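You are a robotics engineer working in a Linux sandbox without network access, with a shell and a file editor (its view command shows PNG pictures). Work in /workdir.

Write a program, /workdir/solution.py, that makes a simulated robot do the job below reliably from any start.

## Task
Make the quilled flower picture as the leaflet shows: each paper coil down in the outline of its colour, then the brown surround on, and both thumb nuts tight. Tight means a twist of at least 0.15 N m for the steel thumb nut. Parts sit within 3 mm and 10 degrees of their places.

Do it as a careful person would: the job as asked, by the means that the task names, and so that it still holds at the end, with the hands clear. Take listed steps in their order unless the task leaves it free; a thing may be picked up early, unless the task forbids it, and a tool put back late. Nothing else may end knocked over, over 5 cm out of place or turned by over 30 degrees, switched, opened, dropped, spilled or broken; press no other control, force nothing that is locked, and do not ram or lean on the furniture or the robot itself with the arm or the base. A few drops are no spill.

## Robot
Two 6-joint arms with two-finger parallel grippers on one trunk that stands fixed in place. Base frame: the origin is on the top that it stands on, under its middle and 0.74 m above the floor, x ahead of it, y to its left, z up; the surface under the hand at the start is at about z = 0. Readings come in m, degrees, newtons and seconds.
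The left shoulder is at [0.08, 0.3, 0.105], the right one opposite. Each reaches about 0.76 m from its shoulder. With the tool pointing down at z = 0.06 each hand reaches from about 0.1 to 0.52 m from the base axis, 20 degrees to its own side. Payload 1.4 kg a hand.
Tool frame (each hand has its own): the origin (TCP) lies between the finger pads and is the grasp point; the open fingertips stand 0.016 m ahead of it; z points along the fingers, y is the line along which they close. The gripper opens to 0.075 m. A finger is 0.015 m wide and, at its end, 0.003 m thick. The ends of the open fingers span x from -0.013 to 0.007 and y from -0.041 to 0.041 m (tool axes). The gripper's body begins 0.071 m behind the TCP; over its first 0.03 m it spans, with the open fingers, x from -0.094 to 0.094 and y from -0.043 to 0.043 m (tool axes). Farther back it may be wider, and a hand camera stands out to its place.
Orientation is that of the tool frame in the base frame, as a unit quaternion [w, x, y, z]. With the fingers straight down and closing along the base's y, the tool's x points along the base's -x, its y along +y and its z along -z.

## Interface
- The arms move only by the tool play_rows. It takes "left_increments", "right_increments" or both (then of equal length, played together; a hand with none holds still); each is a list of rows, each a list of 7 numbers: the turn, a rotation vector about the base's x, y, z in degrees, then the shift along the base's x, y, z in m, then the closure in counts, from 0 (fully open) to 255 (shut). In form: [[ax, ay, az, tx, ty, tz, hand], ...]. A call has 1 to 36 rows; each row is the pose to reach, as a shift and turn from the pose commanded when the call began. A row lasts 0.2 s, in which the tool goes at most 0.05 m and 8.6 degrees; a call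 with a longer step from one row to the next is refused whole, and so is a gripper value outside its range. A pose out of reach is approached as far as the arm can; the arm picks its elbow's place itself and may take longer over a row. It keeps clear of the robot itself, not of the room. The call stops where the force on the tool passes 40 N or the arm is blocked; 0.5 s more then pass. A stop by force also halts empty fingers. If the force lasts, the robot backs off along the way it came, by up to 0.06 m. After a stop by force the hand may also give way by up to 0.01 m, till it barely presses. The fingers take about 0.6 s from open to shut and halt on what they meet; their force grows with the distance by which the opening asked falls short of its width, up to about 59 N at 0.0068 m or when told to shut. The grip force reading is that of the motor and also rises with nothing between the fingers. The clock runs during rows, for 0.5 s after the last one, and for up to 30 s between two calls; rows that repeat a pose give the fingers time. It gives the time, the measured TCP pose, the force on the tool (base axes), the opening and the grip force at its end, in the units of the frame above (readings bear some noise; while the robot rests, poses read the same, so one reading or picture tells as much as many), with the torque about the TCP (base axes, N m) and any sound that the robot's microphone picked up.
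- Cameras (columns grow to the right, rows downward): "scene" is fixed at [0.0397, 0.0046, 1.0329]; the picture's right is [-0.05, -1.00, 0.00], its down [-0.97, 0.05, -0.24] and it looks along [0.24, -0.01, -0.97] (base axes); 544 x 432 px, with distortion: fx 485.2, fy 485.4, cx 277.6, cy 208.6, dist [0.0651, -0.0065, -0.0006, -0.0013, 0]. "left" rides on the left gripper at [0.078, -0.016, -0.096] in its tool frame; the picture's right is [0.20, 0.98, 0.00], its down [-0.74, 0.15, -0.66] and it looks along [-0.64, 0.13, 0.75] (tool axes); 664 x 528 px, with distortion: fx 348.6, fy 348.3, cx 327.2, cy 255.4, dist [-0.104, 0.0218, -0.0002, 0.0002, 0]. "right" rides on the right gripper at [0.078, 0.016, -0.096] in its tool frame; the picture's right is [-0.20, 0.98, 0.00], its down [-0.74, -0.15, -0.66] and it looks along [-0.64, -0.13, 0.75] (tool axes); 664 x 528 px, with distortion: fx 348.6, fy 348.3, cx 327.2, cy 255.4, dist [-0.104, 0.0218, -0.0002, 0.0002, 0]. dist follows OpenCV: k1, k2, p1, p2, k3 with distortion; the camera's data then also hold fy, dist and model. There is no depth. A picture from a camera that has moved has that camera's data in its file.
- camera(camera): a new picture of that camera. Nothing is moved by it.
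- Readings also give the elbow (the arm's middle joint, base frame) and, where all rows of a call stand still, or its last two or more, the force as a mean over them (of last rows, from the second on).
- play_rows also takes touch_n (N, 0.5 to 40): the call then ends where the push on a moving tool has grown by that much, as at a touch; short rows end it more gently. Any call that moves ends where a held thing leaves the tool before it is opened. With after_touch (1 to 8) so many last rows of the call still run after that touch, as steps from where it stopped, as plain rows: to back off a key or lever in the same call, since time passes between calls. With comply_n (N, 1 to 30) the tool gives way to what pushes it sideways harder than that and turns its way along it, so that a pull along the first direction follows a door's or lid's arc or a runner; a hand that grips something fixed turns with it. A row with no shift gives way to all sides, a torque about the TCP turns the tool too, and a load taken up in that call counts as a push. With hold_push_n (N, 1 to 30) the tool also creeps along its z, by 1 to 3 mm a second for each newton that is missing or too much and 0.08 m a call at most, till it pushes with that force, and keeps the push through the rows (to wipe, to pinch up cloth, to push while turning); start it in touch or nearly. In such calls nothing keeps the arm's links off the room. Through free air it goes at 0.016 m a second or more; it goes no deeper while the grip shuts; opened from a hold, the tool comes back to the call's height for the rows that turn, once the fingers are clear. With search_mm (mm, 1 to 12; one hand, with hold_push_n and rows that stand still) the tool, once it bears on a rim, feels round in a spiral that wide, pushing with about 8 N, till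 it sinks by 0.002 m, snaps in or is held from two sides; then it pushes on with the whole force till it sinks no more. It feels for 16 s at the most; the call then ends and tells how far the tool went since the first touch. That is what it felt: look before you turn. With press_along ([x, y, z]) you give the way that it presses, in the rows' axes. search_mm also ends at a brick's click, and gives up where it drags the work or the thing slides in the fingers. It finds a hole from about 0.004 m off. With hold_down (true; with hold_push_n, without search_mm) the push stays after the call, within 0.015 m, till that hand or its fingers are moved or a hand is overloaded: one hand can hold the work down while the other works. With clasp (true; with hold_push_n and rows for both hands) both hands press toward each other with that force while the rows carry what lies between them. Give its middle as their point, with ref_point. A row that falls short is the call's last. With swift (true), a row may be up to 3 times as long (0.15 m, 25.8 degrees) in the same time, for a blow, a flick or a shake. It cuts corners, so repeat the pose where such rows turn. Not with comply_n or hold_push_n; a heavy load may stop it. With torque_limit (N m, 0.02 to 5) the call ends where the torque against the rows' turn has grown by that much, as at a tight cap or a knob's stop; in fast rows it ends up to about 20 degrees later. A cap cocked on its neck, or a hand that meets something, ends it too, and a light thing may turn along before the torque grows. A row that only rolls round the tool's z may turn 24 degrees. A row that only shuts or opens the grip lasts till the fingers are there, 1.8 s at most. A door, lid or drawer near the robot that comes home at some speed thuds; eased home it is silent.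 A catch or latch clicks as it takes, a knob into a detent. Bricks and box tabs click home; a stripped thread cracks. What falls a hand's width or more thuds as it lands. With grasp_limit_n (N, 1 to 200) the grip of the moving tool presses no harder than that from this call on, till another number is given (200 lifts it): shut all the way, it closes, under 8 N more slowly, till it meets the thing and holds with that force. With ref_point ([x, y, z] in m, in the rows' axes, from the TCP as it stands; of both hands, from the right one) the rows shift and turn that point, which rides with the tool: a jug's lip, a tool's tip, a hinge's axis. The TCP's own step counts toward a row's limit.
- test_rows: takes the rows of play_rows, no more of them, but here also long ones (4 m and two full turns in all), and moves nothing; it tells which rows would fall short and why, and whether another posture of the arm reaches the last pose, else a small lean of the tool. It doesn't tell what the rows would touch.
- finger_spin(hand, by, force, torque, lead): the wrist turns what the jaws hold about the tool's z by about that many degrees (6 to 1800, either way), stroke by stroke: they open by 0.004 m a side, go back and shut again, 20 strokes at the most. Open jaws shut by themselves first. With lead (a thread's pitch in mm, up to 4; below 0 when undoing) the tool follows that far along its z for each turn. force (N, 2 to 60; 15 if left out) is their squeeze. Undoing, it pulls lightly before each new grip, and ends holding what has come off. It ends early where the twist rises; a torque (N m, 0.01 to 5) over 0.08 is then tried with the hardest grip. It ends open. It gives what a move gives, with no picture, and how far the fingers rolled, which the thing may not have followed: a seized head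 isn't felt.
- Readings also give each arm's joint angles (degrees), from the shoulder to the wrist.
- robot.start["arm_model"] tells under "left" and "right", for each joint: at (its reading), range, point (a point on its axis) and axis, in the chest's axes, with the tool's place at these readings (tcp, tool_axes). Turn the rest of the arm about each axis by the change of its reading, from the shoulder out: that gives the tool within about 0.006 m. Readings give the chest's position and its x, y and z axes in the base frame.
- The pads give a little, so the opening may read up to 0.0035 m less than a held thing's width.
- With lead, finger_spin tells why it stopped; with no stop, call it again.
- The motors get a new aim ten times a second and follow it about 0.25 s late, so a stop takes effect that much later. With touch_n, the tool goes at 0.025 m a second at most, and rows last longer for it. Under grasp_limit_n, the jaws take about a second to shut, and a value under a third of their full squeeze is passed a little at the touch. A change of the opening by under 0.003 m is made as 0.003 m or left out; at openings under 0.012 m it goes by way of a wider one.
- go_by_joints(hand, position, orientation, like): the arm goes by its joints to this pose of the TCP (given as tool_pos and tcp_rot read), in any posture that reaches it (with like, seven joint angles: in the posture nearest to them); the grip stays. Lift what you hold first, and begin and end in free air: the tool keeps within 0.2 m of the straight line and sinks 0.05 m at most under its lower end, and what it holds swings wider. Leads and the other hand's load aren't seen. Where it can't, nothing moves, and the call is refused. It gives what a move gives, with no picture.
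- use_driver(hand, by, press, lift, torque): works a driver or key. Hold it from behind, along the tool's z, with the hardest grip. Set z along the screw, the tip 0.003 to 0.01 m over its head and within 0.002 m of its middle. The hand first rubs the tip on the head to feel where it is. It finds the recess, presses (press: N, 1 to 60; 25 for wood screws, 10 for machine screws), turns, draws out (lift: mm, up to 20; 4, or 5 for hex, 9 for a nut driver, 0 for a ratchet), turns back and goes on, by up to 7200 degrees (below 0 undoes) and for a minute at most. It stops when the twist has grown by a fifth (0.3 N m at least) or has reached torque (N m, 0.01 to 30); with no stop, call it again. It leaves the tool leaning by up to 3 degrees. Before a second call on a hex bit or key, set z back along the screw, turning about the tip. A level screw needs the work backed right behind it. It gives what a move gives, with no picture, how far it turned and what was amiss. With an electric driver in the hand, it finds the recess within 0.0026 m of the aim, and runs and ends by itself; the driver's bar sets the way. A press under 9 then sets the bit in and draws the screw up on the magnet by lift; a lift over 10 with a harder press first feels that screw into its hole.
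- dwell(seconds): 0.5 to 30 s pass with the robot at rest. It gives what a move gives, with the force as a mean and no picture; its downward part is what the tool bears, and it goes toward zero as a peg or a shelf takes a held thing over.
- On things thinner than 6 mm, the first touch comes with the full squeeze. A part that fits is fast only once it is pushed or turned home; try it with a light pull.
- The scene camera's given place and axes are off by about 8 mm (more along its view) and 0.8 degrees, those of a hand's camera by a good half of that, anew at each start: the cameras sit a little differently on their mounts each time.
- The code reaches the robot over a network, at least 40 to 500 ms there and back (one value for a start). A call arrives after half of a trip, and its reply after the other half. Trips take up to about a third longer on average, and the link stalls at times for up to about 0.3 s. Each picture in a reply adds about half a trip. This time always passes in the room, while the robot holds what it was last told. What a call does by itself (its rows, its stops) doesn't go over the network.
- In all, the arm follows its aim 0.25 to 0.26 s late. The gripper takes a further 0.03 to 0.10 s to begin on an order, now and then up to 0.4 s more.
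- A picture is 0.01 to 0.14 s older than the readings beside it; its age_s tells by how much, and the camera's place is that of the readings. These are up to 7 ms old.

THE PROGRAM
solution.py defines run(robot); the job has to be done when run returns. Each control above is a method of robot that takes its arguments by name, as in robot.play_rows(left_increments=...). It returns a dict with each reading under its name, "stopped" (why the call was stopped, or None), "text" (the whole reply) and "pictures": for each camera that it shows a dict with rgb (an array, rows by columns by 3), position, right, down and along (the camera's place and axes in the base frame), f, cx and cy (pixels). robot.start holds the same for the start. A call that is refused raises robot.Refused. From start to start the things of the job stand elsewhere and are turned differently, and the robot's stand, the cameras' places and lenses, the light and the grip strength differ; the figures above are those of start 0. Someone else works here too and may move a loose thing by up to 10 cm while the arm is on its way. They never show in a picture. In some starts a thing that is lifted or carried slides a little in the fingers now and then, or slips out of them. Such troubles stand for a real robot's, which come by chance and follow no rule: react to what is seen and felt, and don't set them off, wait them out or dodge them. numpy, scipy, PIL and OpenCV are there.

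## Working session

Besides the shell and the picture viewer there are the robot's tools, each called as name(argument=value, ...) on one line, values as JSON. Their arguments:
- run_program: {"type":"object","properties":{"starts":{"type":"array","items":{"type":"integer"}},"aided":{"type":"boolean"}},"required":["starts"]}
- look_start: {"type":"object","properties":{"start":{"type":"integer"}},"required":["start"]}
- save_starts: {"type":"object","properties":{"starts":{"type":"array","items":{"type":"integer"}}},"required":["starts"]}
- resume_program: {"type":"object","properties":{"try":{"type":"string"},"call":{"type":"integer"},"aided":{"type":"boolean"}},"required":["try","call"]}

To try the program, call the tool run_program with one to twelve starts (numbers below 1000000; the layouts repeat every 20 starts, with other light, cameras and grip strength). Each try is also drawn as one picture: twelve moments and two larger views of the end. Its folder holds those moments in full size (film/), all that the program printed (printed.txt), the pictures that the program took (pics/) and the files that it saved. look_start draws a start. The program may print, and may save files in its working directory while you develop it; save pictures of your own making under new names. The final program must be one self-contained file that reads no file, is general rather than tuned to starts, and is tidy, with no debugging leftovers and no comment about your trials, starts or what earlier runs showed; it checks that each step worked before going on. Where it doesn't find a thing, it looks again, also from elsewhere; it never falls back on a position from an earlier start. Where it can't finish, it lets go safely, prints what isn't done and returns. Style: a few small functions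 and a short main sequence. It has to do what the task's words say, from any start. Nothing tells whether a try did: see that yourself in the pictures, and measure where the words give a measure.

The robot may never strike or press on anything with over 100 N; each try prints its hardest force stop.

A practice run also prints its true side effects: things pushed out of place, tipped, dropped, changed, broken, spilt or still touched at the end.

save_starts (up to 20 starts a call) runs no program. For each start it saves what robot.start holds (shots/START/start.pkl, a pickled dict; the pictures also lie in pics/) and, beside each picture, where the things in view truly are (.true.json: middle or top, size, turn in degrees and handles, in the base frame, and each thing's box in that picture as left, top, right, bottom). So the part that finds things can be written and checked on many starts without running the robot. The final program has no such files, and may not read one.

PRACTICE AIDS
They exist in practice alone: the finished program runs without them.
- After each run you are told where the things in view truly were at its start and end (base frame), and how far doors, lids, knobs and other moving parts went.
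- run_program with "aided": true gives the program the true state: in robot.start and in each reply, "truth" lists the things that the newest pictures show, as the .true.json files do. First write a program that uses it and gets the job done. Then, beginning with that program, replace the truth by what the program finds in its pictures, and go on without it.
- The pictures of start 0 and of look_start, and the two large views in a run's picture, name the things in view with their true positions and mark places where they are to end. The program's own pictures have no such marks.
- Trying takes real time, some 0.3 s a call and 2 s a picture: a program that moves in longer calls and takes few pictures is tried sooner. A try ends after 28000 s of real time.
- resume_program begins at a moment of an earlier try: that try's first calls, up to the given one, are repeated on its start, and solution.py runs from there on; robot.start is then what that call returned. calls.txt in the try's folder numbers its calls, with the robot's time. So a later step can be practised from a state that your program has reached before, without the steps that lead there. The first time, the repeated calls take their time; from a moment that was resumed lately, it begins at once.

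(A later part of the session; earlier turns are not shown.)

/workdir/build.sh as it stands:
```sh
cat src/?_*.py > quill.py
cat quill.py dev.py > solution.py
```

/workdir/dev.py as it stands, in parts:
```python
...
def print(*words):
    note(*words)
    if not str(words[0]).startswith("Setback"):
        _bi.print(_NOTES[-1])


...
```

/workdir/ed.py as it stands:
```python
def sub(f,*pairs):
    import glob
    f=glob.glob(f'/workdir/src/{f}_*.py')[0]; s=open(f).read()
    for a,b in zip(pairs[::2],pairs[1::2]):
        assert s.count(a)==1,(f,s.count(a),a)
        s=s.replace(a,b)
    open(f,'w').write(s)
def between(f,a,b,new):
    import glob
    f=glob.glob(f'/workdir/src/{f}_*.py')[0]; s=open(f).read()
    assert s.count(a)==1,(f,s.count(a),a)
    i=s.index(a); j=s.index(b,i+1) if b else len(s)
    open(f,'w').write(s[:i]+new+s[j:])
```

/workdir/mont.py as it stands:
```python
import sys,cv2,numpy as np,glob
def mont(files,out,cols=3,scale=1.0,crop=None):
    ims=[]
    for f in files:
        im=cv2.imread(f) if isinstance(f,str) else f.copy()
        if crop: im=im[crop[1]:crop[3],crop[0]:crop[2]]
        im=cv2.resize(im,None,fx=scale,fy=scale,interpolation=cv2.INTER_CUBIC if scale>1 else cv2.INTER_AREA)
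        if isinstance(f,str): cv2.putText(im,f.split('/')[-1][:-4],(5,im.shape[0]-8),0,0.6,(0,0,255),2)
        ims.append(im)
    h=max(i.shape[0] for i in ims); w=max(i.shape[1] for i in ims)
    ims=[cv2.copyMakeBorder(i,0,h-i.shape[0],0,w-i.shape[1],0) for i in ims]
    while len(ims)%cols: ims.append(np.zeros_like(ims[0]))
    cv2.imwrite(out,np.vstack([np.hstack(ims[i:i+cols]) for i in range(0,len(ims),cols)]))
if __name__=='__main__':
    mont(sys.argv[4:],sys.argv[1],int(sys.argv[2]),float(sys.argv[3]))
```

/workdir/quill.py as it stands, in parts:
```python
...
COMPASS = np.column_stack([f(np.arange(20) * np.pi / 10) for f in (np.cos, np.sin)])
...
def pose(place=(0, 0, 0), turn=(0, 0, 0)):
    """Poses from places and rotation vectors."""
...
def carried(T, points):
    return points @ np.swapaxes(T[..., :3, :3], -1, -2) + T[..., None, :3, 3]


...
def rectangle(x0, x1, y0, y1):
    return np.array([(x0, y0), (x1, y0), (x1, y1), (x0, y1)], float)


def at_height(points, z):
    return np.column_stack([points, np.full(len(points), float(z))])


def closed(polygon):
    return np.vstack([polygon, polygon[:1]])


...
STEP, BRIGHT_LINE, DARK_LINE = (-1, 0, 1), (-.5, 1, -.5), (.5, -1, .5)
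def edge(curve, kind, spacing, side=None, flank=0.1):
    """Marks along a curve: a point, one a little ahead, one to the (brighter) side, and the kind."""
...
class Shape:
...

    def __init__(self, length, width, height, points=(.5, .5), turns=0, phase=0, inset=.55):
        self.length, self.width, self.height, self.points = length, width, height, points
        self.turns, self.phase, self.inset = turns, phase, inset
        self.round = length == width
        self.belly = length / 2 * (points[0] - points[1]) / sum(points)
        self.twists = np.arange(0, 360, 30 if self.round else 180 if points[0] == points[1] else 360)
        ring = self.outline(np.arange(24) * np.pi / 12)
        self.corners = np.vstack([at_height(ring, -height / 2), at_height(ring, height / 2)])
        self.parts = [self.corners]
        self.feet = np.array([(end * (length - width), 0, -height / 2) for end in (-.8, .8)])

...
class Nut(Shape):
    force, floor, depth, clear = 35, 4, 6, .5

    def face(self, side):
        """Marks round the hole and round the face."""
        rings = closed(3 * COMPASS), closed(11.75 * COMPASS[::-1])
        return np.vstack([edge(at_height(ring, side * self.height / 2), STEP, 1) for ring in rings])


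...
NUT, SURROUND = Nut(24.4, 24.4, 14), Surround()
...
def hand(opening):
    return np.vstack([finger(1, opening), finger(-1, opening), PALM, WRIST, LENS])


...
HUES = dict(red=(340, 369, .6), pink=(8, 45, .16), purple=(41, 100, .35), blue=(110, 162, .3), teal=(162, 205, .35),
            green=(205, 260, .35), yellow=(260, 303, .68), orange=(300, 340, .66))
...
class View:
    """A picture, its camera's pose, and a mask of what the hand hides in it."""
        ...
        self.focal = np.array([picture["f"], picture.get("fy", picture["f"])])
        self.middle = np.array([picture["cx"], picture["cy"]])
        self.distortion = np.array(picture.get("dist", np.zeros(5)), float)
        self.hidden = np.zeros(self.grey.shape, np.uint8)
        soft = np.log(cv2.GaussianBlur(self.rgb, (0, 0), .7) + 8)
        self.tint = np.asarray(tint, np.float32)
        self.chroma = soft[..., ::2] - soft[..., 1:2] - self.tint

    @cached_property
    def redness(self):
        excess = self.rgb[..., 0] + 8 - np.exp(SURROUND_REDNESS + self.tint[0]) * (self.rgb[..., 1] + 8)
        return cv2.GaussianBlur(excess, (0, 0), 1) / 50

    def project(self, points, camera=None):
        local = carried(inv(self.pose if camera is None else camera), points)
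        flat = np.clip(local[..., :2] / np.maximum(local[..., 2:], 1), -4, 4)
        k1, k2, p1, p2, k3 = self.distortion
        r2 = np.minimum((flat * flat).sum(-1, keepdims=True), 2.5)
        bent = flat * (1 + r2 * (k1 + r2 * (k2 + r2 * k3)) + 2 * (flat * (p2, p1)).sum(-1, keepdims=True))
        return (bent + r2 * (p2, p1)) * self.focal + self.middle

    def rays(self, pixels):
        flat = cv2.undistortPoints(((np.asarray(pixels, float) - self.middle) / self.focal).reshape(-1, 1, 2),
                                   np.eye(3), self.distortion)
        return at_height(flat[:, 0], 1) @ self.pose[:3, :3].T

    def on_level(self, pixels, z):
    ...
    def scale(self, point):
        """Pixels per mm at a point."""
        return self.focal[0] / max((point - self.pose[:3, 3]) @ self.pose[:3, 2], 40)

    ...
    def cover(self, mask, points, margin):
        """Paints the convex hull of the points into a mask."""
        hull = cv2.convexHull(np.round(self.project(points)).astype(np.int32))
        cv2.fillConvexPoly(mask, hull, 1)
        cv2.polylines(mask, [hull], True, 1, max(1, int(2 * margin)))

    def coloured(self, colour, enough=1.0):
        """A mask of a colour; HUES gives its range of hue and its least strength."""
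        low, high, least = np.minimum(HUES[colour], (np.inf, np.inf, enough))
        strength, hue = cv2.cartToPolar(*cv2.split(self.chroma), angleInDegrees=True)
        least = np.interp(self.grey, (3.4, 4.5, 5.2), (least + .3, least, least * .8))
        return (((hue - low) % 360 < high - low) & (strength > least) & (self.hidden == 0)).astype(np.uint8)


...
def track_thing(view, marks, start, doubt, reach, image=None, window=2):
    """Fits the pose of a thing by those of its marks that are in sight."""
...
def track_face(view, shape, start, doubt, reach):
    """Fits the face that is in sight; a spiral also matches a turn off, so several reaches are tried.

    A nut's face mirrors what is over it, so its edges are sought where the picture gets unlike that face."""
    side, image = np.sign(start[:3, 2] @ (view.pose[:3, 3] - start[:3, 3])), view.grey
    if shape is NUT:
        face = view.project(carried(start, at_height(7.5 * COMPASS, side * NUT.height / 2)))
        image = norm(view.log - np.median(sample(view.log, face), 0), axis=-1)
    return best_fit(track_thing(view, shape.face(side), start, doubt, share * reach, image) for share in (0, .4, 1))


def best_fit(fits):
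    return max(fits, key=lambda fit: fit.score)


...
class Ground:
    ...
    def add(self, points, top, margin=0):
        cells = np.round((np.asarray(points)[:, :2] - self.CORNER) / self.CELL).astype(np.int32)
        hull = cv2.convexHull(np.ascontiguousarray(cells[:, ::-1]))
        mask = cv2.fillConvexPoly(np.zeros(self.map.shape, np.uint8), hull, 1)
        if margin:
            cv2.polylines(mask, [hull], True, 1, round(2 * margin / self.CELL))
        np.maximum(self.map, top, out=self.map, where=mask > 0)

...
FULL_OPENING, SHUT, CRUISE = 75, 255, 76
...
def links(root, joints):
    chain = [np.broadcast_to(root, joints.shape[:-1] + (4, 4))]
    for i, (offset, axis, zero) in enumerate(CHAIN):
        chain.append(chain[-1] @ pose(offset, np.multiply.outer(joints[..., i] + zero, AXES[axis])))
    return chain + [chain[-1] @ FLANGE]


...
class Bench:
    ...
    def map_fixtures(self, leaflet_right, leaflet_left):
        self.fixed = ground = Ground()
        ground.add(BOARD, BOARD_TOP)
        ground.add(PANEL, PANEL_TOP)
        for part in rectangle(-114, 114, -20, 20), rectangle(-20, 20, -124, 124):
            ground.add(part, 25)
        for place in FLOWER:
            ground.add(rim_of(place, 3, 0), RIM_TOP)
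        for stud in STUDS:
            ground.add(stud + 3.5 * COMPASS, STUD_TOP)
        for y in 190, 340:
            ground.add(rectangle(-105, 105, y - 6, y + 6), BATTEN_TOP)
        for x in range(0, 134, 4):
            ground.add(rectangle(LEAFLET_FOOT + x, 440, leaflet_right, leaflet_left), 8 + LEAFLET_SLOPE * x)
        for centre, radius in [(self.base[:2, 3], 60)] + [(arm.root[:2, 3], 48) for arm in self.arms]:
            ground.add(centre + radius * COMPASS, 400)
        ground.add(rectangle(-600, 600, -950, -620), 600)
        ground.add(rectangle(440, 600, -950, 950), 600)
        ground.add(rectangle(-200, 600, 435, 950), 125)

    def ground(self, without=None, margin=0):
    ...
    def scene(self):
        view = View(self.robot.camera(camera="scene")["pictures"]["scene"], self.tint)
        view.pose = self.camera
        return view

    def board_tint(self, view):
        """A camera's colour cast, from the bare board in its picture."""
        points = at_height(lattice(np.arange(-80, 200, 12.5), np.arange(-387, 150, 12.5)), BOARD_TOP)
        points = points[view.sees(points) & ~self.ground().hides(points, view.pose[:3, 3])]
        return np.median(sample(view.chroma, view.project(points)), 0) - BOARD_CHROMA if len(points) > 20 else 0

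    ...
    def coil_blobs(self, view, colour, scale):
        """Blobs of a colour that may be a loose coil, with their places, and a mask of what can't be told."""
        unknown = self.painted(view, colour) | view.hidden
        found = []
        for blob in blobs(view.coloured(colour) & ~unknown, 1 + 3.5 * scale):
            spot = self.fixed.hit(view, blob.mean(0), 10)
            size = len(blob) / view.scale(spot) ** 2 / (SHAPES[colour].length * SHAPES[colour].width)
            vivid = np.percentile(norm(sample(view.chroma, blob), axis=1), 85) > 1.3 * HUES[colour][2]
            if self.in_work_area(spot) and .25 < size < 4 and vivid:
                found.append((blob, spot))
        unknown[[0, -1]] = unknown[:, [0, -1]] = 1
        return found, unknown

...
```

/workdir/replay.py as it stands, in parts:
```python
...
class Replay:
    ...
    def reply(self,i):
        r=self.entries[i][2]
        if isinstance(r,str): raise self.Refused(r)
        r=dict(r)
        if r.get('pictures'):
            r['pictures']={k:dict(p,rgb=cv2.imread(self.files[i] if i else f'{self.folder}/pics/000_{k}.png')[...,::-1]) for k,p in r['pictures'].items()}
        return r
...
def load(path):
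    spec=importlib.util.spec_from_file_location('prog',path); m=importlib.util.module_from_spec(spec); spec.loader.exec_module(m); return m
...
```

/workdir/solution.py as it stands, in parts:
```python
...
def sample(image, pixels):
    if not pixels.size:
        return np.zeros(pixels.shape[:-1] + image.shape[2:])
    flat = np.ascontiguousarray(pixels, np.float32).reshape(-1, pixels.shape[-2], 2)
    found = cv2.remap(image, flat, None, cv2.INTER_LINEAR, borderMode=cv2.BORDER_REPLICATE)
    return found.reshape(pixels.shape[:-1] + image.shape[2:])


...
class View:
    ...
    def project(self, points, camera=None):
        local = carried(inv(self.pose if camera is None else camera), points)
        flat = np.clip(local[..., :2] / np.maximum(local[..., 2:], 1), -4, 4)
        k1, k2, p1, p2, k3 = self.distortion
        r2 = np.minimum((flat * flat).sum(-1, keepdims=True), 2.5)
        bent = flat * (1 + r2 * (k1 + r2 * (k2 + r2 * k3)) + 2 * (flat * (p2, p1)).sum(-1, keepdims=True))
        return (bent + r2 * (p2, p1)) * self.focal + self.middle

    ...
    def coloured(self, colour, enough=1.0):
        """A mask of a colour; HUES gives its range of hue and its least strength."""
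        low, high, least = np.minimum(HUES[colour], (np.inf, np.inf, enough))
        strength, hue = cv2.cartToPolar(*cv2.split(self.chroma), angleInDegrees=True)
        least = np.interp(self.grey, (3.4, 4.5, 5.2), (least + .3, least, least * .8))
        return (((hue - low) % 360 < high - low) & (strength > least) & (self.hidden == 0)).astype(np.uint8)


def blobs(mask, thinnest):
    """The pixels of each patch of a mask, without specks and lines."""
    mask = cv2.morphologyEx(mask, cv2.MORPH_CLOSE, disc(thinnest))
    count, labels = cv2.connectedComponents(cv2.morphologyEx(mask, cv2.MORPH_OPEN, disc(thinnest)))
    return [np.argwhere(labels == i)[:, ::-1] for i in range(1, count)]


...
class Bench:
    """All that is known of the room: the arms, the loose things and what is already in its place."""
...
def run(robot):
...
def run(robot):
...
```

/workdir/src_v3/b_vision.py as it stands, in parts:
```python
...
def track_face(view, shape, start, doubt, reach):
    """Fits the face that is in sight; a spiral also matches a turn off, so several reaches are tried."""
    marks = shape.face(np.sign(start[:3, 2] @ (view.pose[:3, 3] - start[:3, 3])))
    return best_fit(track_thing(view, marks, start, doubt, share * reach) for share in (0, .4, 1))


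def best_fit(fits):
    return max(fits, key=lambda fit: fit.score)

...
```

```bash
cd /workdir && cat replay.py ed.py t45.py t49.py tr.py show.py t46.py
```

```text
import pickle, numpy as np, cv2, glob, sys, importlib.util
class Done(BaseException): pass
class Replay:
    replay=True
    class Refused(Exception): pass
    def __init__(self, folder, stop=10**9):
        self.folder=folder; self.entries=pickle.load(open(folder+'/log.pkl','rb')); self.i=0; self.stop=stop
        files=sorted((f for f in glob.glob(folder+'/pics/*.png') if '/000_' not in f),key=lambda f:int(f.split('/')[-1].split('_')[0]))
        self.files=dict(zip([i for i,e in enumerate(self.entries) if e[0]=='camera'],files))
        self.start=self.reply(0)
    def reply(self,i):
        r=self.entries[i][2]
        if isinstance(r,str): raise self.Refused(r)
        r=dict(r)
        if r.get('pictures'):
            r['pictures']={k:dict(p,rgb=cv2.imread(self.files[i] if i else f'{self.folder}/pics/000_{k}.png')[...,::-1]) for k,p in r['pictures'].items()}
        return r
    def __getattr__(self,name):
        def call(**kw):
            self.i+=1
            if self.i>=len(self.entries) or self.i>self.stop: raise Done()
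            n,k,_=self.entries[self.i]
            if n!=name or k.get('camera')!=kw.get('camera'): print('DIVERGED at',self.i,n,name); raise Done()
            return self.reply(self.i)
        return call
def load(path):
    spec=importlib.util.spec_from_file_location('prog',path); m=importlib.util.module_from_spec(spec); spec.loader.exec_module(m); return m
def upto(folder,stop,path=None,quiet=True):
    """replays and returns (module, frames at the moment of call stop+1)"""
    m=load(path or folder+'/solution.py'); r=Replay(folder,stop)
    import io,contextlib
    try:
        with contextlib.redirect_stdout(io.StringIO() if quiet else sys.stdout): m.run(r)
    except Done as e:
        tb=e.__traceback__; frames={}
        while tb: frames[tb.tb_frame.f_code.co_name]=tb.tb_frame.f_locals; tb=tb.tb_next
        return m,frames
    return m,None
def sub(f,*pairs):
    import glob
    f=glob.glob(f'/workdir/src/{f}_*.py')[0]; s=open(f).read()
    for a,b in zip(pairs[::2],pairs[1::2]):
        assert s.count(a)==1,(f,s.count(a),a)
        s=s.replace(a,b)
    open(f,'w').write(s)
def between(f,a,b,new):
    import glob
    f=glob.glob(f'/workdir/src/{f}_*.py')[0]; s=open(f).read()
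    assert s.count(a)==1,(f,s.count(a),a)
    i=s.index(a); j=s.index(b,i+1) if b else len(s)
    open(f,'w').write(s[:i]+new+s[j:])
import sys, io, contextlib
from replay import *
folder=sys.argv[1]
m=load(folder+'/solution.py'); r=Replay(folder)
L=r.entries
pc=np.array([t for t in L[0][2]['truth'] if t['name']=='picture panel'][0]['centre'])*1000; pc[2]=0
out=sys.stdout
def truth(p):
    ts=[np.array(t['centre'])*1000-pc for t in L[r.i][2].get('truth',[]) if 'coil' in t['name'] or 'nut' in t['name']]
    return min(ts,key=lambda t:np.linalg.norm(t-p))
oi=m.in_hand; op=m.pick
st={}
def pick(arm,thing,tool,width):
    st['n']=0; st['pose']=thing.pose.copy(); st['t0']=truth(thing.pose[:3,3]); st['call']=r.i
    st['cam']=arm.tool.copy()
    op(arm,thing,tool,width); st['tool']=arm.tool.copy(); st['held']=thing.held.copy(); st['rows']=[]
def in_hand(bench,arm):
    oi(bench,arm); th=arm.load
    if th.colour=='brown': return
    st['n']+=1
    t=truth(th.pose[:3,3])
    st['rows'].append((np.linalg.inv(arm.tool)@np.r_[t,1])[:3])
    if st['n']==3:
        tr=np.mean(st['rows'],0)
        print(st['call'],th.colour,arm.side,'tilt',round(180-m.slant(st['tool'])),'pick err',np.round(st['pose'][:3,3]-st['t0'],1),'| held0',np.round(st['held'][:3,3],1),'now',np.round(th.held[:3,3],1),'true',np.round(tr,1),'err',np.round(th.held[:3,3]-tr,1),file=out)
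m.pick=pick; m.in_hand=in_hand
try:
    with contextlib.redirect_stdout(io.StringIO()): m.run(r)
except Done: pass
import sys, io, contextlib
from replay import *
from mont import mont
np.set_printoptions(suppress=True,linewidth=200,precision=1)
folder=sys.argv[1]; ids=[int(x) for x in sys.argv[2].split(',')]
m=load(folder+'/solution.py'); r=Replay(folder,max(ids))
out=sys.stdout; ims=[]; saved={}
ol=m.Bench.look
def look(bench,arm):
    before=arm.tool.copy()
    view=ol(bench,arm)
    if r.i in ids:
        S=2
        im=cv2.resize(view.rgb[...,::-1].astype(np.uint8),None,fx=S,fy=S,interpolation=cv2.INTER_CUBIC)
        marks=m.in_sight(bench.landmarks,view,bench.ground(),450)
        for p in view.project(marks[:,0]): cv2.circle(im,tuple(np.round((p+.5)*S-.5).astype(int)),1,(0,255,0),-1)
        for th in bench.things+list(bench.placed.values()):
            if th.colour!='brown':
                for p in view.project(th.corners): cv2.circle(im,tuple(np.round((p+.5)*S-.5).clip(-999,9999).astype(int)),1,(0,0,255),-1)
        cv2.putText(im,str(r.i),(5,20),0,.7,(0,0,255),2); ims.append(im[:800])
        print(r.i,'tool',arm.tool[:3,3],'step',m.gap(before,arm.tool),'panel',m.gap(np.eye(4),bench.panel),len(marks),file=out)
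    return view
m.Bench.look=look
try:
    with contextlib.redirect_stdout(io.StringIO()): m.run(r)
except Done: pass
mont(ims,'v/a.png',2 if len(ims)>1 else 1,float(sys.argv[3]) if len(sys.argv)>3 else .7)
import pickle, sys, numpy as np
def trace(folder,name,a,b):
    L=pickle.load(open(folder+'/log.pkl','rb'))
    pc=np.array([t for t in L[0][2]['truth'] if t['name']=='picture panel'][0]['centre'])*1000; pc[2]=0
    last=None
    for i,(n,k,r) in enumerate(L):
        if a<=i<=b and isinstance(r,dict) and n=='camera':
            now=[(np.round(np.array(t['centre'])*1000-pc).astype(int).tolist(),t.get('yaw'),t.get('tilt'),[round(1000*z) for z in t.get('foot_top_z',[])]) for t in r.get('truth',[]) if name in t['name']]
            if now!=last: print(i,k['camera'],now)
            last=now
if __name__=='__main__': trace(sys.argv[1],sys.argv[2],int(sys.argv[3]),int(sys.argv[4]))
import sys
from replay import *
from mont import mont
def pics(folder,ids,cols=3,scale=.8,crop=None,out='v/a.png'):
    r=Replay(folder); ims=[]
    for i in ids:
        j=max(k for k in r.files if k<=i); im=cv2.imread(r.files[j])
        if crop: im=im[crop[1]:crop[3],crop[0]:crop[2]].copy()
        cv2.putText(im,str(j),(5,im.shape[0]-6),0,.5,(0,0,255),1); ims.append(im)
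    mont(ims,out,cols,scale)
if __name__=='__main__':
    a=sys.argv
    pics(a[1],[int(x) for x in a[2].split(',')],int(a[3]) if len(a)>3 else 3,float(a[4]) if len(a)>4 else .8,[int(x) for x in a[5].split(',')] if len(a)>5 else None)
import pickle,sys,numpy as np
np.set_printoptions(suppress=True,linewidth=200,precision=1)
def show(folder,a,b):
    L=pickle.load(open(folder+'/log.pkl','rb'))
    for i in range(a,b+1):
        n,k,r=L[i]
        if n=='play_rows':
            side='left' if 'left_increments' in k else 'right'
            rows=np.array(k[side+'_increments'])
            print(i,side,len(rows),'last',rows[-1,3:6]*1000,round(rows[-1,6]),'pos',np.array(r[side+'_tool_pos'])*1000,'F',r[side+'_ft_force'],'w',r[side+'_grip_width'],'t',r['time'],r['stopped'])
        elif n=='camera':
            print(i,'cam',k['camera'])
if __name__=='__main__':
    for a in sys.argv[2:]: show(sys.argv[1],*map(int,a.split('-'))); print()
```

```bash
cd /workdir && for s in 0 1 6 13; do echo "== $s"; awk '/final/{n=0; c=$2" "$3" "$NF} /gripped/{g=$0; sub(/.*gripped/,"",g)} /in hand/{n++; if(n==2){x=$0; sub(/.*in hand/,"",x); print c, "|", g, "|", x}}' runs/014_start$s/printed.txt; done | cut -c1-150
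```

```text
== 0
yellow left 0 |  [ 0.8 -0.2  0.5] [ 0.2 -0.4  0.7] |  0.86 [-0.   0.  -1.3] free 0.89 [ 1.3 -0.3 -1.5  0.1  0.7] 23.2
orange right 10 |  [ 0.   0.4 -0.4] [ 0.1 -0.2 -0.3] |  0.99 [0.  0.  0.1] free 0.99 [ 0.3  0.1 -0.4 -0.  -0.2] 22.9
red left 0 |  [ 0.8  0.7 -0.5] [0.3 0.4 0.2] |  0.97 [0.  0.  0.2] free 0.97 [ 0.1  0.  -0.2 -0.2 -0.2] 22.9
blue left 0 |  [ 0.8  0.2 -1.3] [ 0.2  0.2 -0.6] |  0.97 [-0.  0. -0.] free 0.97 [-0.1  0.1  0.1 -0.5 -0.1] 22.9
purple left 0 |  [1.3 0.3 0.3] [ 1.   0.6 -0.1] |  0.96 [ 0.  -0.  -0.1] free 0.96 [ 0.5 -0.  -0.6 -0.5 -0.1] 23.2
pink left 0 |  [ 0.9 -0.2 -0.6] [ 0.4  0.1 -0.1] |  0.98 [-0.  -0.  -0.1] free 0.98 [ 0.3  0.1 -0.3 -1.  -0.1] 22.9
green left 10 |  [ 0.1  0.1 -0. ] [ 0.3  0.4 -0.3] |  0.98 [ 0. -0. -0.] free 0.98 [ 0.6  0.1 -0.7 -1.4  0.3] 18.0
green right 10 |  [ 1.2 -0.5  0.7] [ 0.4 -0.8 -0.1] |  0.98 [ 0.1 -0.  -0.3] free 0.99 [ 1.7 -0.1 -2.1  2.5  0.2] 18.0
teal right 20 |  [ 0.7  0.1 -1.5] [-0.2  0.3 -0.5] |  0.8 [ 0.  -0.  -0.1] free 0.79 [ 0.4  0.1 -0.4 -1.8  0.7] 17.0
teal right 20 |  [-0.   0.6 -0.2] [-0.1  0.1  0.1] |  0.72 [ 0.  -0.1 -1.8] free 0.72 [-0.4 -0.   0.5 -1.1 -0.1] 17.0
steel left 0 |  [ 0.4 -0.5 -0.7] [-0.3 -0.3 -0.1] |  0.61 [ 0.  -0.  -3.5] free 0.62 [ 1.4 -0.6 -1.6  2.   0.7] 23.6
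steel left 0 |  [-0.4  1.3  0.5] [-0.2  1.3 -0.7] |  0.71 [ 0.  -0.2  7.5] free 0.72 [ 1.6 -0.5 -2.1  1.4 -0. ] 23.9
== 1
yellow left 0 |  [-0.1 -0.7 -0.9] [ 0.6 -0.1  0.1] |  0.9 [ 0.  0. -1.] free 0.9 [ 0.4 -0.2 -0.4  0.5  0.1] 22.8
orange left 0 |  [ 1.   0.2 -1. ] [ 0.7  1.  -0.3] |  0.95 [0. 0. 0.] free 0.95 [-0.1  0.1  0.  -0.5 -0.7] 23.0
red left 0 |  [ 0.6 -0.3 -1. ] [ 0.6 -0.1 -0.5] |  0.97 [0.  0.  0.2] free 0.97 [-0.3  0.1  0.4 -0.3 -0.4] 23.0
blue left 0 |  [ 0.2 -0.5 -0.5] [-0.2  0.  -0.2] |  0.96 [ 0.  0. -0.] free 0.96 [ 0.2 -0.  -0.3 -0.4 -0.1] 23.0
purple left 0 |  [ 1.3  0.2 -1.1] [ 1.   0.7 -0.3] |  0.96 [ 0.  -0.  -0.1] free 0.96 [ 0.1  0.  -0.2 -0.4 -0.2] 23.0
pink left 0 |  [ 0.4  0.3 -1. ] [-0.2 -0.2 -0.2] |  0.97 [ 0.  0. -0.] free 0.97 [ 0.3 -0.  -0.4 -0.5 -0.1] 23.2
green right 10 |  [ 0.1  0.5 -0.1] [0.  0.3 0.1] |  0.98 [-0.   0.   0.3] free 1.0 [ 0.7  0.  -0.6  0.6  2. ] 18.0
green right 20 |  [-0.1  0.4 -0.9] [-0.3  0.2  0.3] |  0.99 [0.  0.  0.2] free 0.99 [ 0.  -0.2  0.   0.9  0.1] 17.6
teal right 0 |  [-0.3  0.5 -0.4] [-0.4  0.7 -0.1] |  0.97 [-0.  -0.   0.4] free 0.96 [ 0.7  0.2 -0.8 -0.6  0.8] 17.2
teal left 0 |  [-0.6 -0.1 -0.3] [ 0.1  0.1 -0.2] |  0.9 [ 0.   0.  -1.4] free 0.9 [ 1.1 -0.2 -1.5 -0.6 -0.6] 17.2
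steel left 0 |  [ 0.5  0.4 -0.6] [ 0.2  0.1 -0.3] |  0.58 [-0.1  0.  -1.5] free 0.59 [ 0.1  0.1 -0.3 -0.9 -0.7] 23.6
steel left 0 |  [ 0.8 -0.4  0.2] [ 0.2 -0.2  0.3] |  0.72 [ 0.   0.  -0.6] free 0.72 [ 0.7 -0.1 -0.7 -0.2  1. ] 23.6
== 6
yellow right 0 |  [ 1.2 -0.2 -0.1] [ 0.5 -0.7 -0.3] |  0.93 [-0.   0.  -0.1] free 0.92 [ 0.6  0.1 -0.8  0.2 -0.3] 23.1
orange right 0 |  [ 0.8  0.6 -0.6] [ 0.1 -0.3 -0.3] |  0.99 [-0.   0.   0.1] free 0.99 [ 0.1 -0.1 -0.2  0.6 -0.2] 23.1
red left 0 |  [ 0.1 -0.4 -0.1] [0.3 0.  0.4] |  0.97 [0.  0.  0.3] free 0.97 [ 0.1  0.1 -0.2 -0.7 -0.3] 23.1
blue left 0 |  [ 1.3 -0.5  0.3] [ 0.2  0.3 -0.1] |  0.83 [ 0. -0. -0.] free 0.83 [ 1.2 -0.2 -1.   0.3  2.2] 23.1
purple right 0 |  [ 0.  -0.1 -0.7] [-0.1  0.2 -0.3] |  0.99 [ 0.  -0.  -0.1] free 0.99 [ 0.1  0.2 -0.2 -0.8 -0.2] 23.1
pink left 0 |  [0.6 0.5 0.2] [ 0.5 -0.1 -0.3] |  0.98 [0. 0. 0.] free 0.98 [-0.1  0.1  0.1 -0.9 -0.5] 22.8
green right 0 |  [-0.1 -0.3 -0.2] [ 0.3 -0.3 -0.1] |  0.94 [-0.  -0.   0.1] free 0.95 [ 0.5  0.  -0.3  0.3  2.3] 18.2
green right 0 |  [0.2 0.2 0.5] [0.3 0.1 0.5] |  0.98 [-0.  0.  0.] free 1.0 [-1.3 -0.1  1.7 -1.9 -0.2] 18.2
teal right 0 |  [-0.3  0.4  0.2] [-0.4  0.2 -0.1] |  0.97 [-0.  -0.   0.5] free 0.97 [ 1.7  0.4 -1.9 -0.4  1.5] 17.2
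teal left 10 |  [ 0.5  1.9 -0.6] [ 0.7  1.6 -0.3] |  0.98 [ 0.   0.  -0.3] free 0.98 [ 1.3 -0.3 -1.8  2.1 -0.7] 17.2
steel left 20 |  [ 1.9  0.4 -0. ] [0.9 0.6 0.1] |  0.83 [ 0.1 -0.1 -0.8] free 0.84 [ 0.2 -0.  -0.2 -0.6  1.1] 23.4
steel right 0 |  [ 0.5 -0.3 -0.7] [-0.1 -0.3 -0.2] |  0.7 [  0.   -0.  -12.5] free 0.76 [-1.7 -0.3  2.1 -1.  -0.8] 23.8
== 13
yellow left 0 |  [ 0.5 -0.2 -0.7] [ 0.2 -0.2 -0.1] |  0.91 [-0.   0.  -0.3] free 0.91 [ 0.9 -0.2 -1.1  0.5 -0. ] 23.0
orange left 0 |  [-0.2 -1.8  0.4] [-0.5 -0.7  0.4] |  0.97 [0.  0.  0.1] free 0.97 [ 0.4 -0.  -0.6 -0.2 -0.2] 23.0
red left 0 |  [-0.2 -0.3 -0.3] [-0.6 -0.4  0.6] |  0.96 [0. 0. 0.] free 0.96 [ 0.4 -0.  -0.6 -0.1 -0.2] 23.0
blue left 0 |  [ 0.3  0.6 -0.5] [-0.   0.2 -0.1] |  0.98 [ 0. -0. -0.] free 0.98 [ 0.3 -0.1 -0.4  0.2 -0. ] 23.0
purple left 0 |  [ 0.3  0.1 -0.4] [0.6 0.4 0.1] |  0.97 [ 0. -0. -0.] free 0.97 [ 0.2 -0.  -0.4 -0.2 -0.6] 23.0
pink left 0 |  [0.3 0.3 0.1] [ 0.  -0.   0.1] |  0.98 [ 0. -0. -0.] free 0.97 [ 0.1  0.1 -0.2 -1.  -0.5] 23.0
green left 10 |  [2.3 0.7 0.8] [0.6 0.9 0.2] |  0.96 [-0.  -0.  -0.1] free 0.96 [ 1.7  0.1 -1.8 -2.1  2.6] 17.9
green right 20 |  [ 0.7  1.  -0.2] [-0.2  0.6  0. ] |  0.96 [ 1.2  0.2 -0.1] free 0.97 [-0.1  0.1  0.2 -0.7  0.7] 17.8
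teal right 0 |  [-0.1 -0.9 -1.2] [-0.4 -0.8 -1.4] |  0.9 [ 0.   0.  -2.1] free 0.89 [ 1.1  0.3 -1.3 -0.3  0.6] 17.1
teal left 10 |  [-0.1 -0.5  0.2] [ 0.2 -0.1  0.3] |  0.92 [ 0.   0.  -1.2] free 0.92 [ 0.9 -0.1 -0.9  0.5  1.4] 17.3
steel left 0 |  [ 1.6 -0.6  0.6] [ 0.4 -0.5 -0.2] |  0.61 [-0.   0.1 -4.2] free 0.58 [ 2.  -0.6 -2.3  1.4  1.7] 23.7
steel left 0 |  [-0.  -0.4 -1. ] [ 0.1 -0.  -0.3] |  0.56 [-0.   0.   0.2] free 0.56 [ 1.6 -0.4 -1.8  1.2  1.4] 23.7
```

```bash
cd /workdir && grep -n -B7 -A5 "^\[201\]" runs/014_start13/printed.txt | cut -c1-170; python t46.py runs/014_start13 196-203; python tr.py runs/014_start13 petal 190 210 | cut -c1-330; python - <<'EOF'
import pickle,collections
for s in (0,1,6,13):
    L=pickle.load(open(f'/workdir/runs/014_start{s}/log.pkl','rb'))
    print(s,[(i,r.get('sound')) for i,(n,k,r) in enumerate(L) if isinstance(r,dict) and r.get('sound')][:10], [ (i,[l for l in r['text'].split('\n') if 'sound' in l]) for i,(n,k,r) in enumerate(L) if isinstance(r,dict) and 'sound' in r.get('text','')][:10])
EOF
```

```text
60-[182]    off 46.0 [ 0.  -0.6 -0.4] [-0.  -0.7 -0.4] [-0.7, -0.5, 1.0]
61-[184]   in hand 0.97 [-0.  0. -0.] free 0.97 [ 0.2 -0.  -0.4 -0.2 -0.5] 23.0
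62-[184]    off 36.5 [0.5 0.3 0.3] [0.5 0.2 0.3] [0.1, 0.2, 1.3]
63-[188] inspect purple True [ 0.7  0.4 -0.9] 2.07
64-[194]   close 0.98 [ 0.3  0.2  0.4  0.2 -0.2  0.2]
65-[194] pink left relay [-134.9 -176.3    8.9] 0 tilt 0
66-[198]   gripped [-1.  -0.6 -0.3] [-0.4  0.   0.1]
67:[201] Setback: the left arm stopped: stopped in row 3 (left hand): the held thing left the tool; the commanded pose is now the measured one
68-[210]   close 0.98 [-0.1 -0.  -0.1 -0.1 -0.5 -0. ]
69-[210] pink left final [ -84.  -151.6   24.4] 0 tilt 0
70-[213]   gripped [0.3 0.3 0.1] [ 0.  -0.   0.1]
71-[216]   in hand 0.97 [-0.2  0.2 -0.1] free 0.97 [ 0.1  0.1 -0.2 -1.  -0.5] 23.0
72-[218]   in hand 0.98 [ 0. -0. -0.] free 0.97 [ 0.1  0.1 -0.2 -1.  -0.5] 23.0
196 left 2 last [0.4 0.1 0.3] 80 pos [193.5 -55.5  21.7] F [0.3, 1.3, -1.1] w 0.0526 t 437.5 None
197 left 3 last [0. 0. 0.] 255 pos [193.9 -55.5  21.5] F [0.4, 0.0, -0.2] w 0.0384 t 440.0 None
198 cam left
199 left 14 last [56.9 26.9 25.2] 255 pos [251.6 -27.9  46.8] F [-0.1, -0.4, 1.9] w 0.0384 t 444.4 None
200 cam left
201 left 3 last [-0.5  0.2 -9.9] 255 pos [251.  -27.6  38. ] F [-1.4, 0.9, -1.7] w 0.0347 t 446.8 stopped in row 3 (left hand): the held thing left the tool; the commanded pose is now the measured one
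202 left 2 last [-0.  -0.  -1.1] 255 pos [251.1 -27.5  37.6] F [0.5, 0.3, 1.6] w 0.0347 t 448.1 None
203 left 2 last [0. 0. 0.] 110 pos [251.1 -27.4  37.2] F [0.4, -1.3, 1.8] w 0.0427 t 449.8 None

191 left [([62, 1, 37], 0.0, 0, [28, 45]), ([33, -38, 37], -72.0, 0, [28, 45]), ([-134, -176, 9], 114.0, 0, [0, 17]), ([-13, 26, 37], 144.0, 0, [28, 45]), ([33, 40, 37], 72.0, 0, [28, 45])]
200 left [([62, 1, 37], 0.0, 0, [28, 45]), ([33, -38, 37], -72.0, 0, [28, 45]), ([-78, -150, 35], 114.0, 0, [26, 43]), ([-13, 26, 37], 144.0, 0, [28, 45]), ([33, 40, 37], 72.0, 0, [28, 45])]
205 scene [([62, 1, 37], 0.0, 0, [28, 45]), ([33, -38, 37], -72.0, 0, [28, 45]), ([-83, -151, 25], 134.0, 0, [16, 33]), ([-13, 26, 37], 144.0, 0, [28, 45]), ([33, 40, 37], 72.0, 0, [28, 45])]
0 [] []
1 [] []
6 [] []
13 [] []
```

```bash
cd /workdir && grep -n -B4 -A3 "^\[64\]\|^\[436\]" runs/014_start6/printed.txt | cut -c1-170; python tr.py runs/014_start6 petal 40 70 | cut -c1-330;  python tr.py runs/014_start6 nut 0 445 | cut -c1-200 | tail -8
```

```text
12-[48]   close 0.37 [ 0.3 -0.2 -0.6 -1.1 -1.8  8.7]
13-[52]   close 0.36 [ 0.1 -0.4 -0.6 -1.2 -1.7  8.4]
14-[52] orange right relay [  -2.6 -436.9    8.7] 180 tilt 40
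15-[56]   gripped [-0.1 -0.2 -1.2] [0. 0. 0.]
16:[64] Setback: the orange part is not where it was
17-[74]   close 0.99 [-0.3 -0.   0.  -0.6  0.3 -0.6]
18-[74] orange left relay [-76.8 -79.9  39. ] 90 tilt 40
19-[78]   gripped [-0.   0.1 -0.3] [-0.2  0.1 -0.3]
--
198-[426]    off 48.5 [ 0.3  0.7 -0.3] [-0.1  0.7 -1.3] [-1.7, 2.1, -1.0]
199-[428]   bar 0.19 0.49 [0. 0.] [0.0, 0.0, 0.32]
200-[428]    off 40.0 [-0.2 -0.3  0.7] [-1.8 -0.3 -0.3] [0.0, 0.3, 0.4]
201-[433] surround 0.65 0.76 [-0.3 -0.5 34.   0.   0.   0. ]
202:[436] Setback: the steel part is not where it was
203-[444]   close 0.93 [-6.4 -0.4  5.1  0.8  1.8 -0.6]
204-[444] steel left final [177.2 -19.   27.2] 0 tilt 20
205-[448]   gripped [ 1.9  0.4 -0. ] [0.9 0.6 0.1]
42 right [([-62, -375, 25], 176.0, 0, [16, 33]), ([-2, -436, 9], -18.0, 180, [0, 17]), ([-146, -15, 9], 100.0, 0, [0, 17]), ([7, -217, 25], 31.0, 0, [16, 33]), ([133, -380, 25], 151.0, 0, [16, 33])]
59 right [([-62, -375, 25], 176.0, 0, [16, 33]), ([-79, -75, 53], 73.0, 108, [39, 67]), ([-146, -15, 9], 100.0, 0, [0, 17]), ([7, -217, 25], 31.0, 0, [16, 33]), ([133, -380, 25], 151.0, 0, [16, 33])]
64 right [([-62, -375, 25], 176.0, 0, [16, 33]), ([-76, -79, 39], 70.0, 90, [23, 54]), ([-146, -15, 9], 100.0, 0, [0, 17]), ([7, -217, 25], 31.0, 0, [16, 33]), ([133, -380, 25], 151.0, 0, [16, 33])]
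219 left [([184, -131, 23], 12.0, 0, [16, 30])]
228 right [([184, -131, 23], 12.0, 0, [16, 30]), ([182, -18, 23], -108.0, 0, [16, 30])]
231 right [([184, -131, 23], 12.0, 0, [16, 30])]
241 right [([184, -131, 23], 12.0, 0, [16, 30]), ([182, -18, 23], -108.0, 0, [16, 30])]
330 scene [([184, -131, 23], 12.0, 0, [16, 30])]
332 right [([184, -131, 23], 12.0, 0, [16, 30]), ([182, -18, 23], -108.0, 0, [16, 30])]
436 left [([182, -18, 23], -108.0, 0, [16, 30])]
439 scene [([184, -131, 23], 12.0, 0, [16, 30]), ([182, -18, 23], -108.0, 0, [16, 30])]
```

```bash
cd /workdir && python t49.py runs/014_start6 64,436,442,444 .6
```

```text
64 tool [-73.9 -68.1  98.9] step [ 0.3 -0.8 -0.3 -0.1 -0.  -0. ] panel [-0.4 -0.3  0.   0.   0.  -0.1] 749
436 tool [-155.4  297.2   67.6] step [-0.7 -0.7 -0.3 -0.  -0.   0. ] panel [-0.7 -0.   0.   0.   0.  -0.2] 239
442 tool [168.   -9.4  82.1] step [-0.2 -1.1 -0.5 -0.1 -0.1 -0.1] panel [-0.7 -0.   0.   0.   0.  -0.2] 180
444 tool [173.7 -16.9  51.1] step [-0.8  0.1 -0.2 -0.1  0.1 -0.2] panel [-0.7 -0.   0.   0.   0.  -0.2] 129
```

View /workdir/v/a.png

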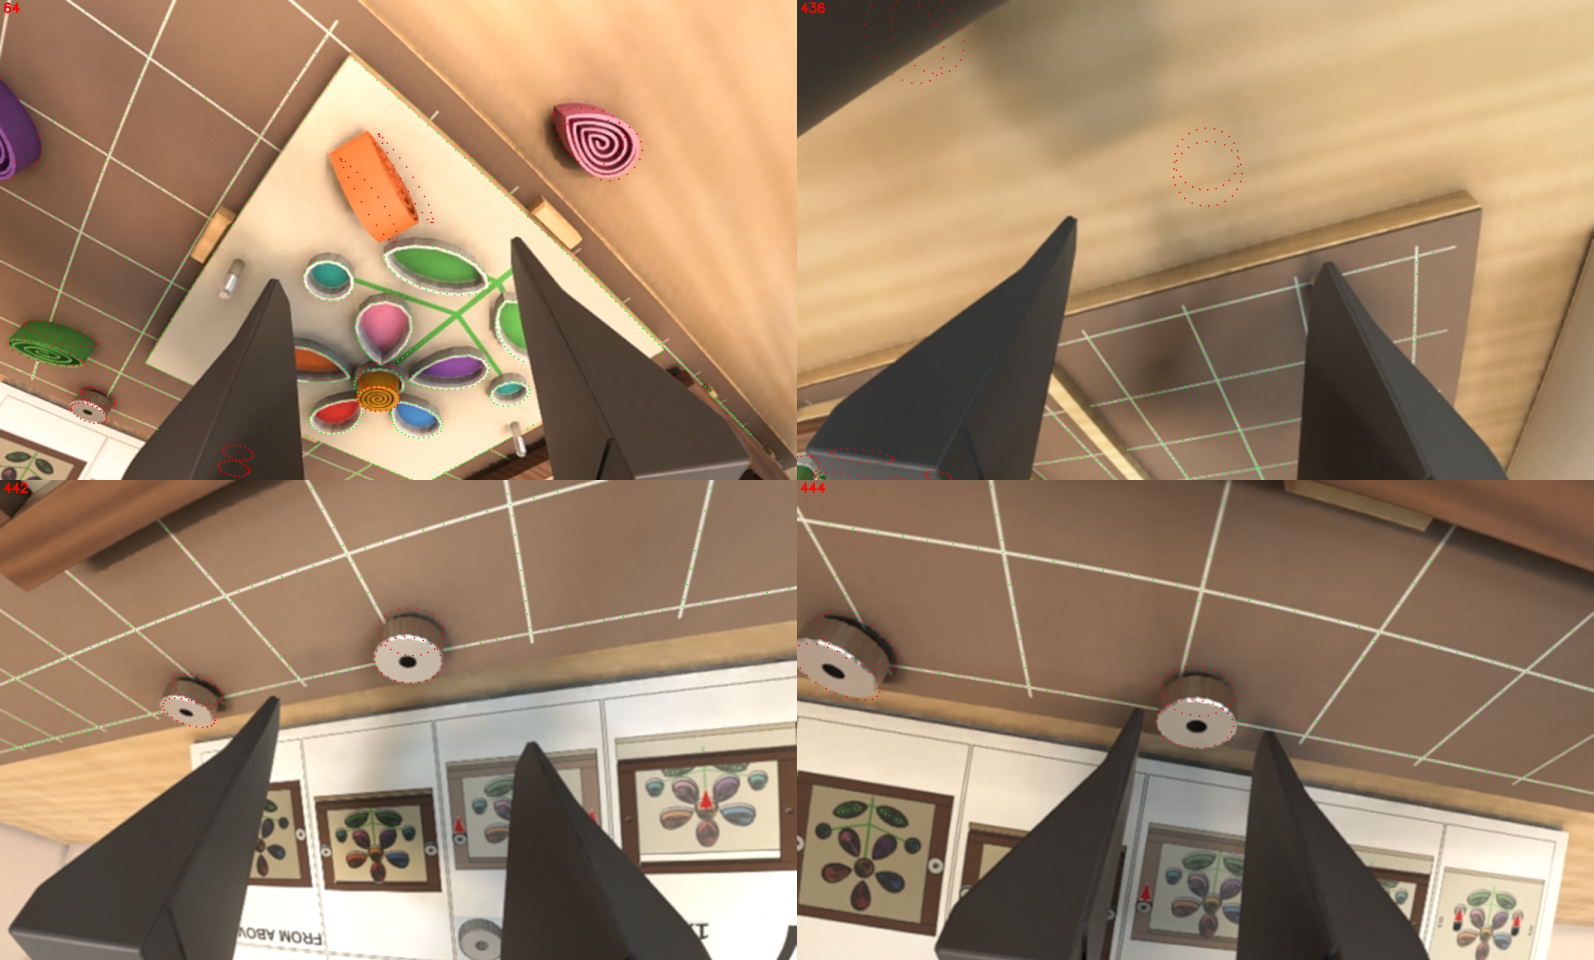

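```bash
cd /workdir && cat > t55.py <<'EOF'
from replay import *
np.set_printoptions(suppress=True,linewidth=200,precision=2)
folder='runs/014_start6'
m=load(folder+'/solution.py'); r=Replay(folder,64); out=sys.stdout
of=m.Bench.fit_near
def fn(bench,view,thing):
    if r.i==64:
        p=view.project(np.array([[-76,-79,45.]]))[0].astype(int)
        print(view.tint,view.rgb[p[1],p[0]],view.chroma[p[1],p[0]],view.grey[p[1],p[0]],file=out)
        mask=view.coloured('orange')
        for b in m.blobs(mask,9):
            print(len(b),b.mean(0),np.percentile(np.linalg.norm(m.sample(view.chroma,b),axis=1),[15,50,85]),file=out)
        cv2.imwrite('v/a.png',np.hstack([view.rgb[...,::-1],np.dstack([mask*255]*3)]))
    return of(bench,view,thing)
m.Bench.fit_near=fn
import io,contextlib
try:
    with contextlib.redirect_stdout(io.StringIO()): m.run(r)
except Done: pass
EOF
python t55.py
```

```text
[ 0.08 -0.09] [255. 156.  91.] [ 0.4  -0.41] 5.178031
3665 [310.72 155.76] [0.58 0.68 0.8 ]
281 [259.98 300.77] [0.85 0.91 0.93][ WARN:0@4.689] global loadsave.cpp:1063 imwrite_ Unsupported depth image for selected encoder is fallbacked to CV_8U.
```

```bash
cd /workdir && python show.py runs/014_start6 434,439 2 1.4
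```

```text
(no output)
```

View /workdir/v/a.png

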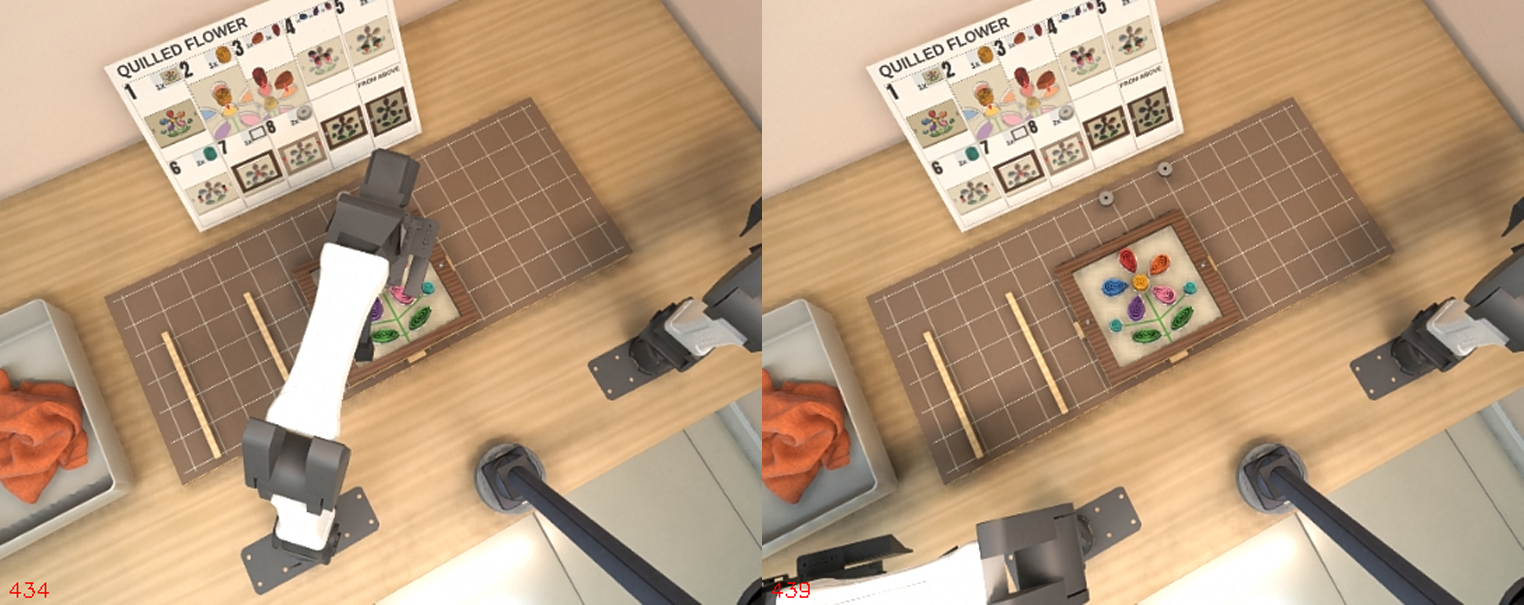

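```bash
cd /workdir && cp -r src src_v4 && python - <<'EOF'
from ed import *
sub('a','turns=0, phase=0, inset=.55):','turns=0, phase=0, inset=.47):',
'''    force, floor, depth, clear = 35, 4, 6, .5

    def face(self, side):
        """Marks round the hole and round the face."""
        rings = closed(3 * COMPASS), closed(11.75 * COMPASS[::-1])
        return np.vstack([edge(at_height(ring, side * self.height / 2), STEP, 1) for ring in rings])
''','''    force, floor, depth, clear = 35, 4, 6, .62

    def face(self, side):
        """Marks round the hole and round the face, for a picture of edge strength."""
        return np.vstack([edge(at_height(closed(radius * COMPASS), side * self.height / 2), BRIGHT_LINE, spacing, flank=1)
                          for radius, spacing in ((3.2, .6), (12, 1.2))])
''')
sub('b','''    def project(self, points, camera=None):''','''    @cached_property
    def edges(self):
        slopes = np.concatenate([cv2.Sobel(self.log, -1, 1, 0), cv2.Sobel(self.log, -1, 0, 1)], -1)
        return np.log(norm(slopes, axis=-1) + .25)

    @cached_property
    def vividness(self):
        """The strength of each pixel's colour, allowing for glare."""
        return (norm(self.chroma, axis=-1) * np.interp(self.grey, (4.5, 5.2), (1, 1.25))).astype(np.float32)

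    def project(self, points, camera=None):''',
'''        strength, hue = cv2.cartToPolar(*cv2.split(self.chroma), angleInDegrees=True)
        least = np.interp(self.grey, (3.4, 4.5, 5.2), (least + .3, least, least * .8))
        return (((hue - low) % 360 < high - low) & (strength > least) & (self.hidden == 0)).astype(np.uint8)
''','''        hue = cv2.phase(*cv2.split(self.chroma), angleInDegrees=True)
        strong = self.vividness > least + np.interp(self.grey, (3.4, 4.5), (.3, 0))
        return (((hue - low) % 360 < high - low) & strong & (self.hidden == 0)).astype(np.uint8)
''')
between('b','''    """Fits the face that is in sight;''','def best_fit','''    """Fits the face that is in sight; a spiral also matches a turn off, so several reaches are tried."""
    side = np.sign(start[:3, 2] @ (view.pose[:3, 3] - start[:3, 3]))
    image = view.edges if shape is NUT else view.grey
    return best_fit(track_thing(view, shape.face(side), start, doubt, share * reach, image) for share in (0, .4, 1))


''')
sub('e','vivid = np.percentile(norm(sample(view.chroma, blob), axis=1), 85) > 1.3 * HUES[colour][2]','vivid = np.percentile(sample(view.vividness, blob), 85) > 1.3 * HUES[colour][2]',
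'''        view.pose = self.camera
        return view
''','''        view.pose = self.camera
        for arm in self.arms:
            joints = np.array(links(arm.root, arm.joints))[:, :3, 3]
            for link in zip(joints[1:-2], joints[2:-1]):
                view.cover(view.hidden, np.array(link), 55 * view.scale(link[1]))
            view.cover(view.hidden, carried(arm.tool, hand(FULL_OPENING)), 3)
        return view
''',
'''        for centre, radius in [(self.base[:2, 3], 60)] + [(arm.root[:2, 3], 48) for arm in self.arms]:
            ground.add(centre + radius * COMPASS, 400)
''','''        ground.add(self.base[:2, 3] + 60 * COMPASS, 400)
        for arm in self.arms:
            ground.add(arm.root[:2, 3] + 48 * COMPASS, 400)
            ground.add(carried(arm.root, at_height(rectangle(-38, 38, -102, 102), 0)), 20)
''')
EOF
sh build.sh; cat > t56.py <<'EOF'
from replay import *
import io,contextlib
from mont import mont
folder='runs/014_start6'
m=load(folder+'/solution.py'); q=load('quill.py'); r=Replay(folder,440); ims=[]
os_=m.Bench.scene
def sc(bench):
    v=os_(bench)
    if r.i in (434,439) or r.i<8:
        w=q.View(r.reply(r.i)['pictures']['scene']); w.pose=v.pose
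        for arm in bench.arms:
            joints = np.array(q.links(arm.root, arm.joints))[:, :3, 3]
            for link in zip(joints[1:-2], joints[2:-1]): w.cover(w.hidden, np.array(link), 55 * w.scale(link[1]))
            w.cover(w.hidden, q.carried(arm.tool, q.hand(75)), 3)
        im=w.rgb[...,::-1].astype(np.uint8).copy(); cv2.drawContours(im,cv2.findContours(w.hidden,cv2.RETR_LIST,cv2.CHAIN_APPROX_NONE)[0],-1,(0,255,0))
        for arm in bench.arms:
            cv2.polylines(im,[w.project(q.carried(arm.root,q.at_height(q.rectangle(-38,38,-102,102),-85))).astype(np.int32)],True,(0,0,255))
        ims.append(im)
    return v
m.Bench.scene=sc
try:
    with contextlib.redirect_stdout(io.StringIO()): m.run(r)
except Done: pass
mont(ims[-3:-1],'v/a.png',2,1.4)
EOF
timeout 500 python t56.py
```

```text
(no output)
```

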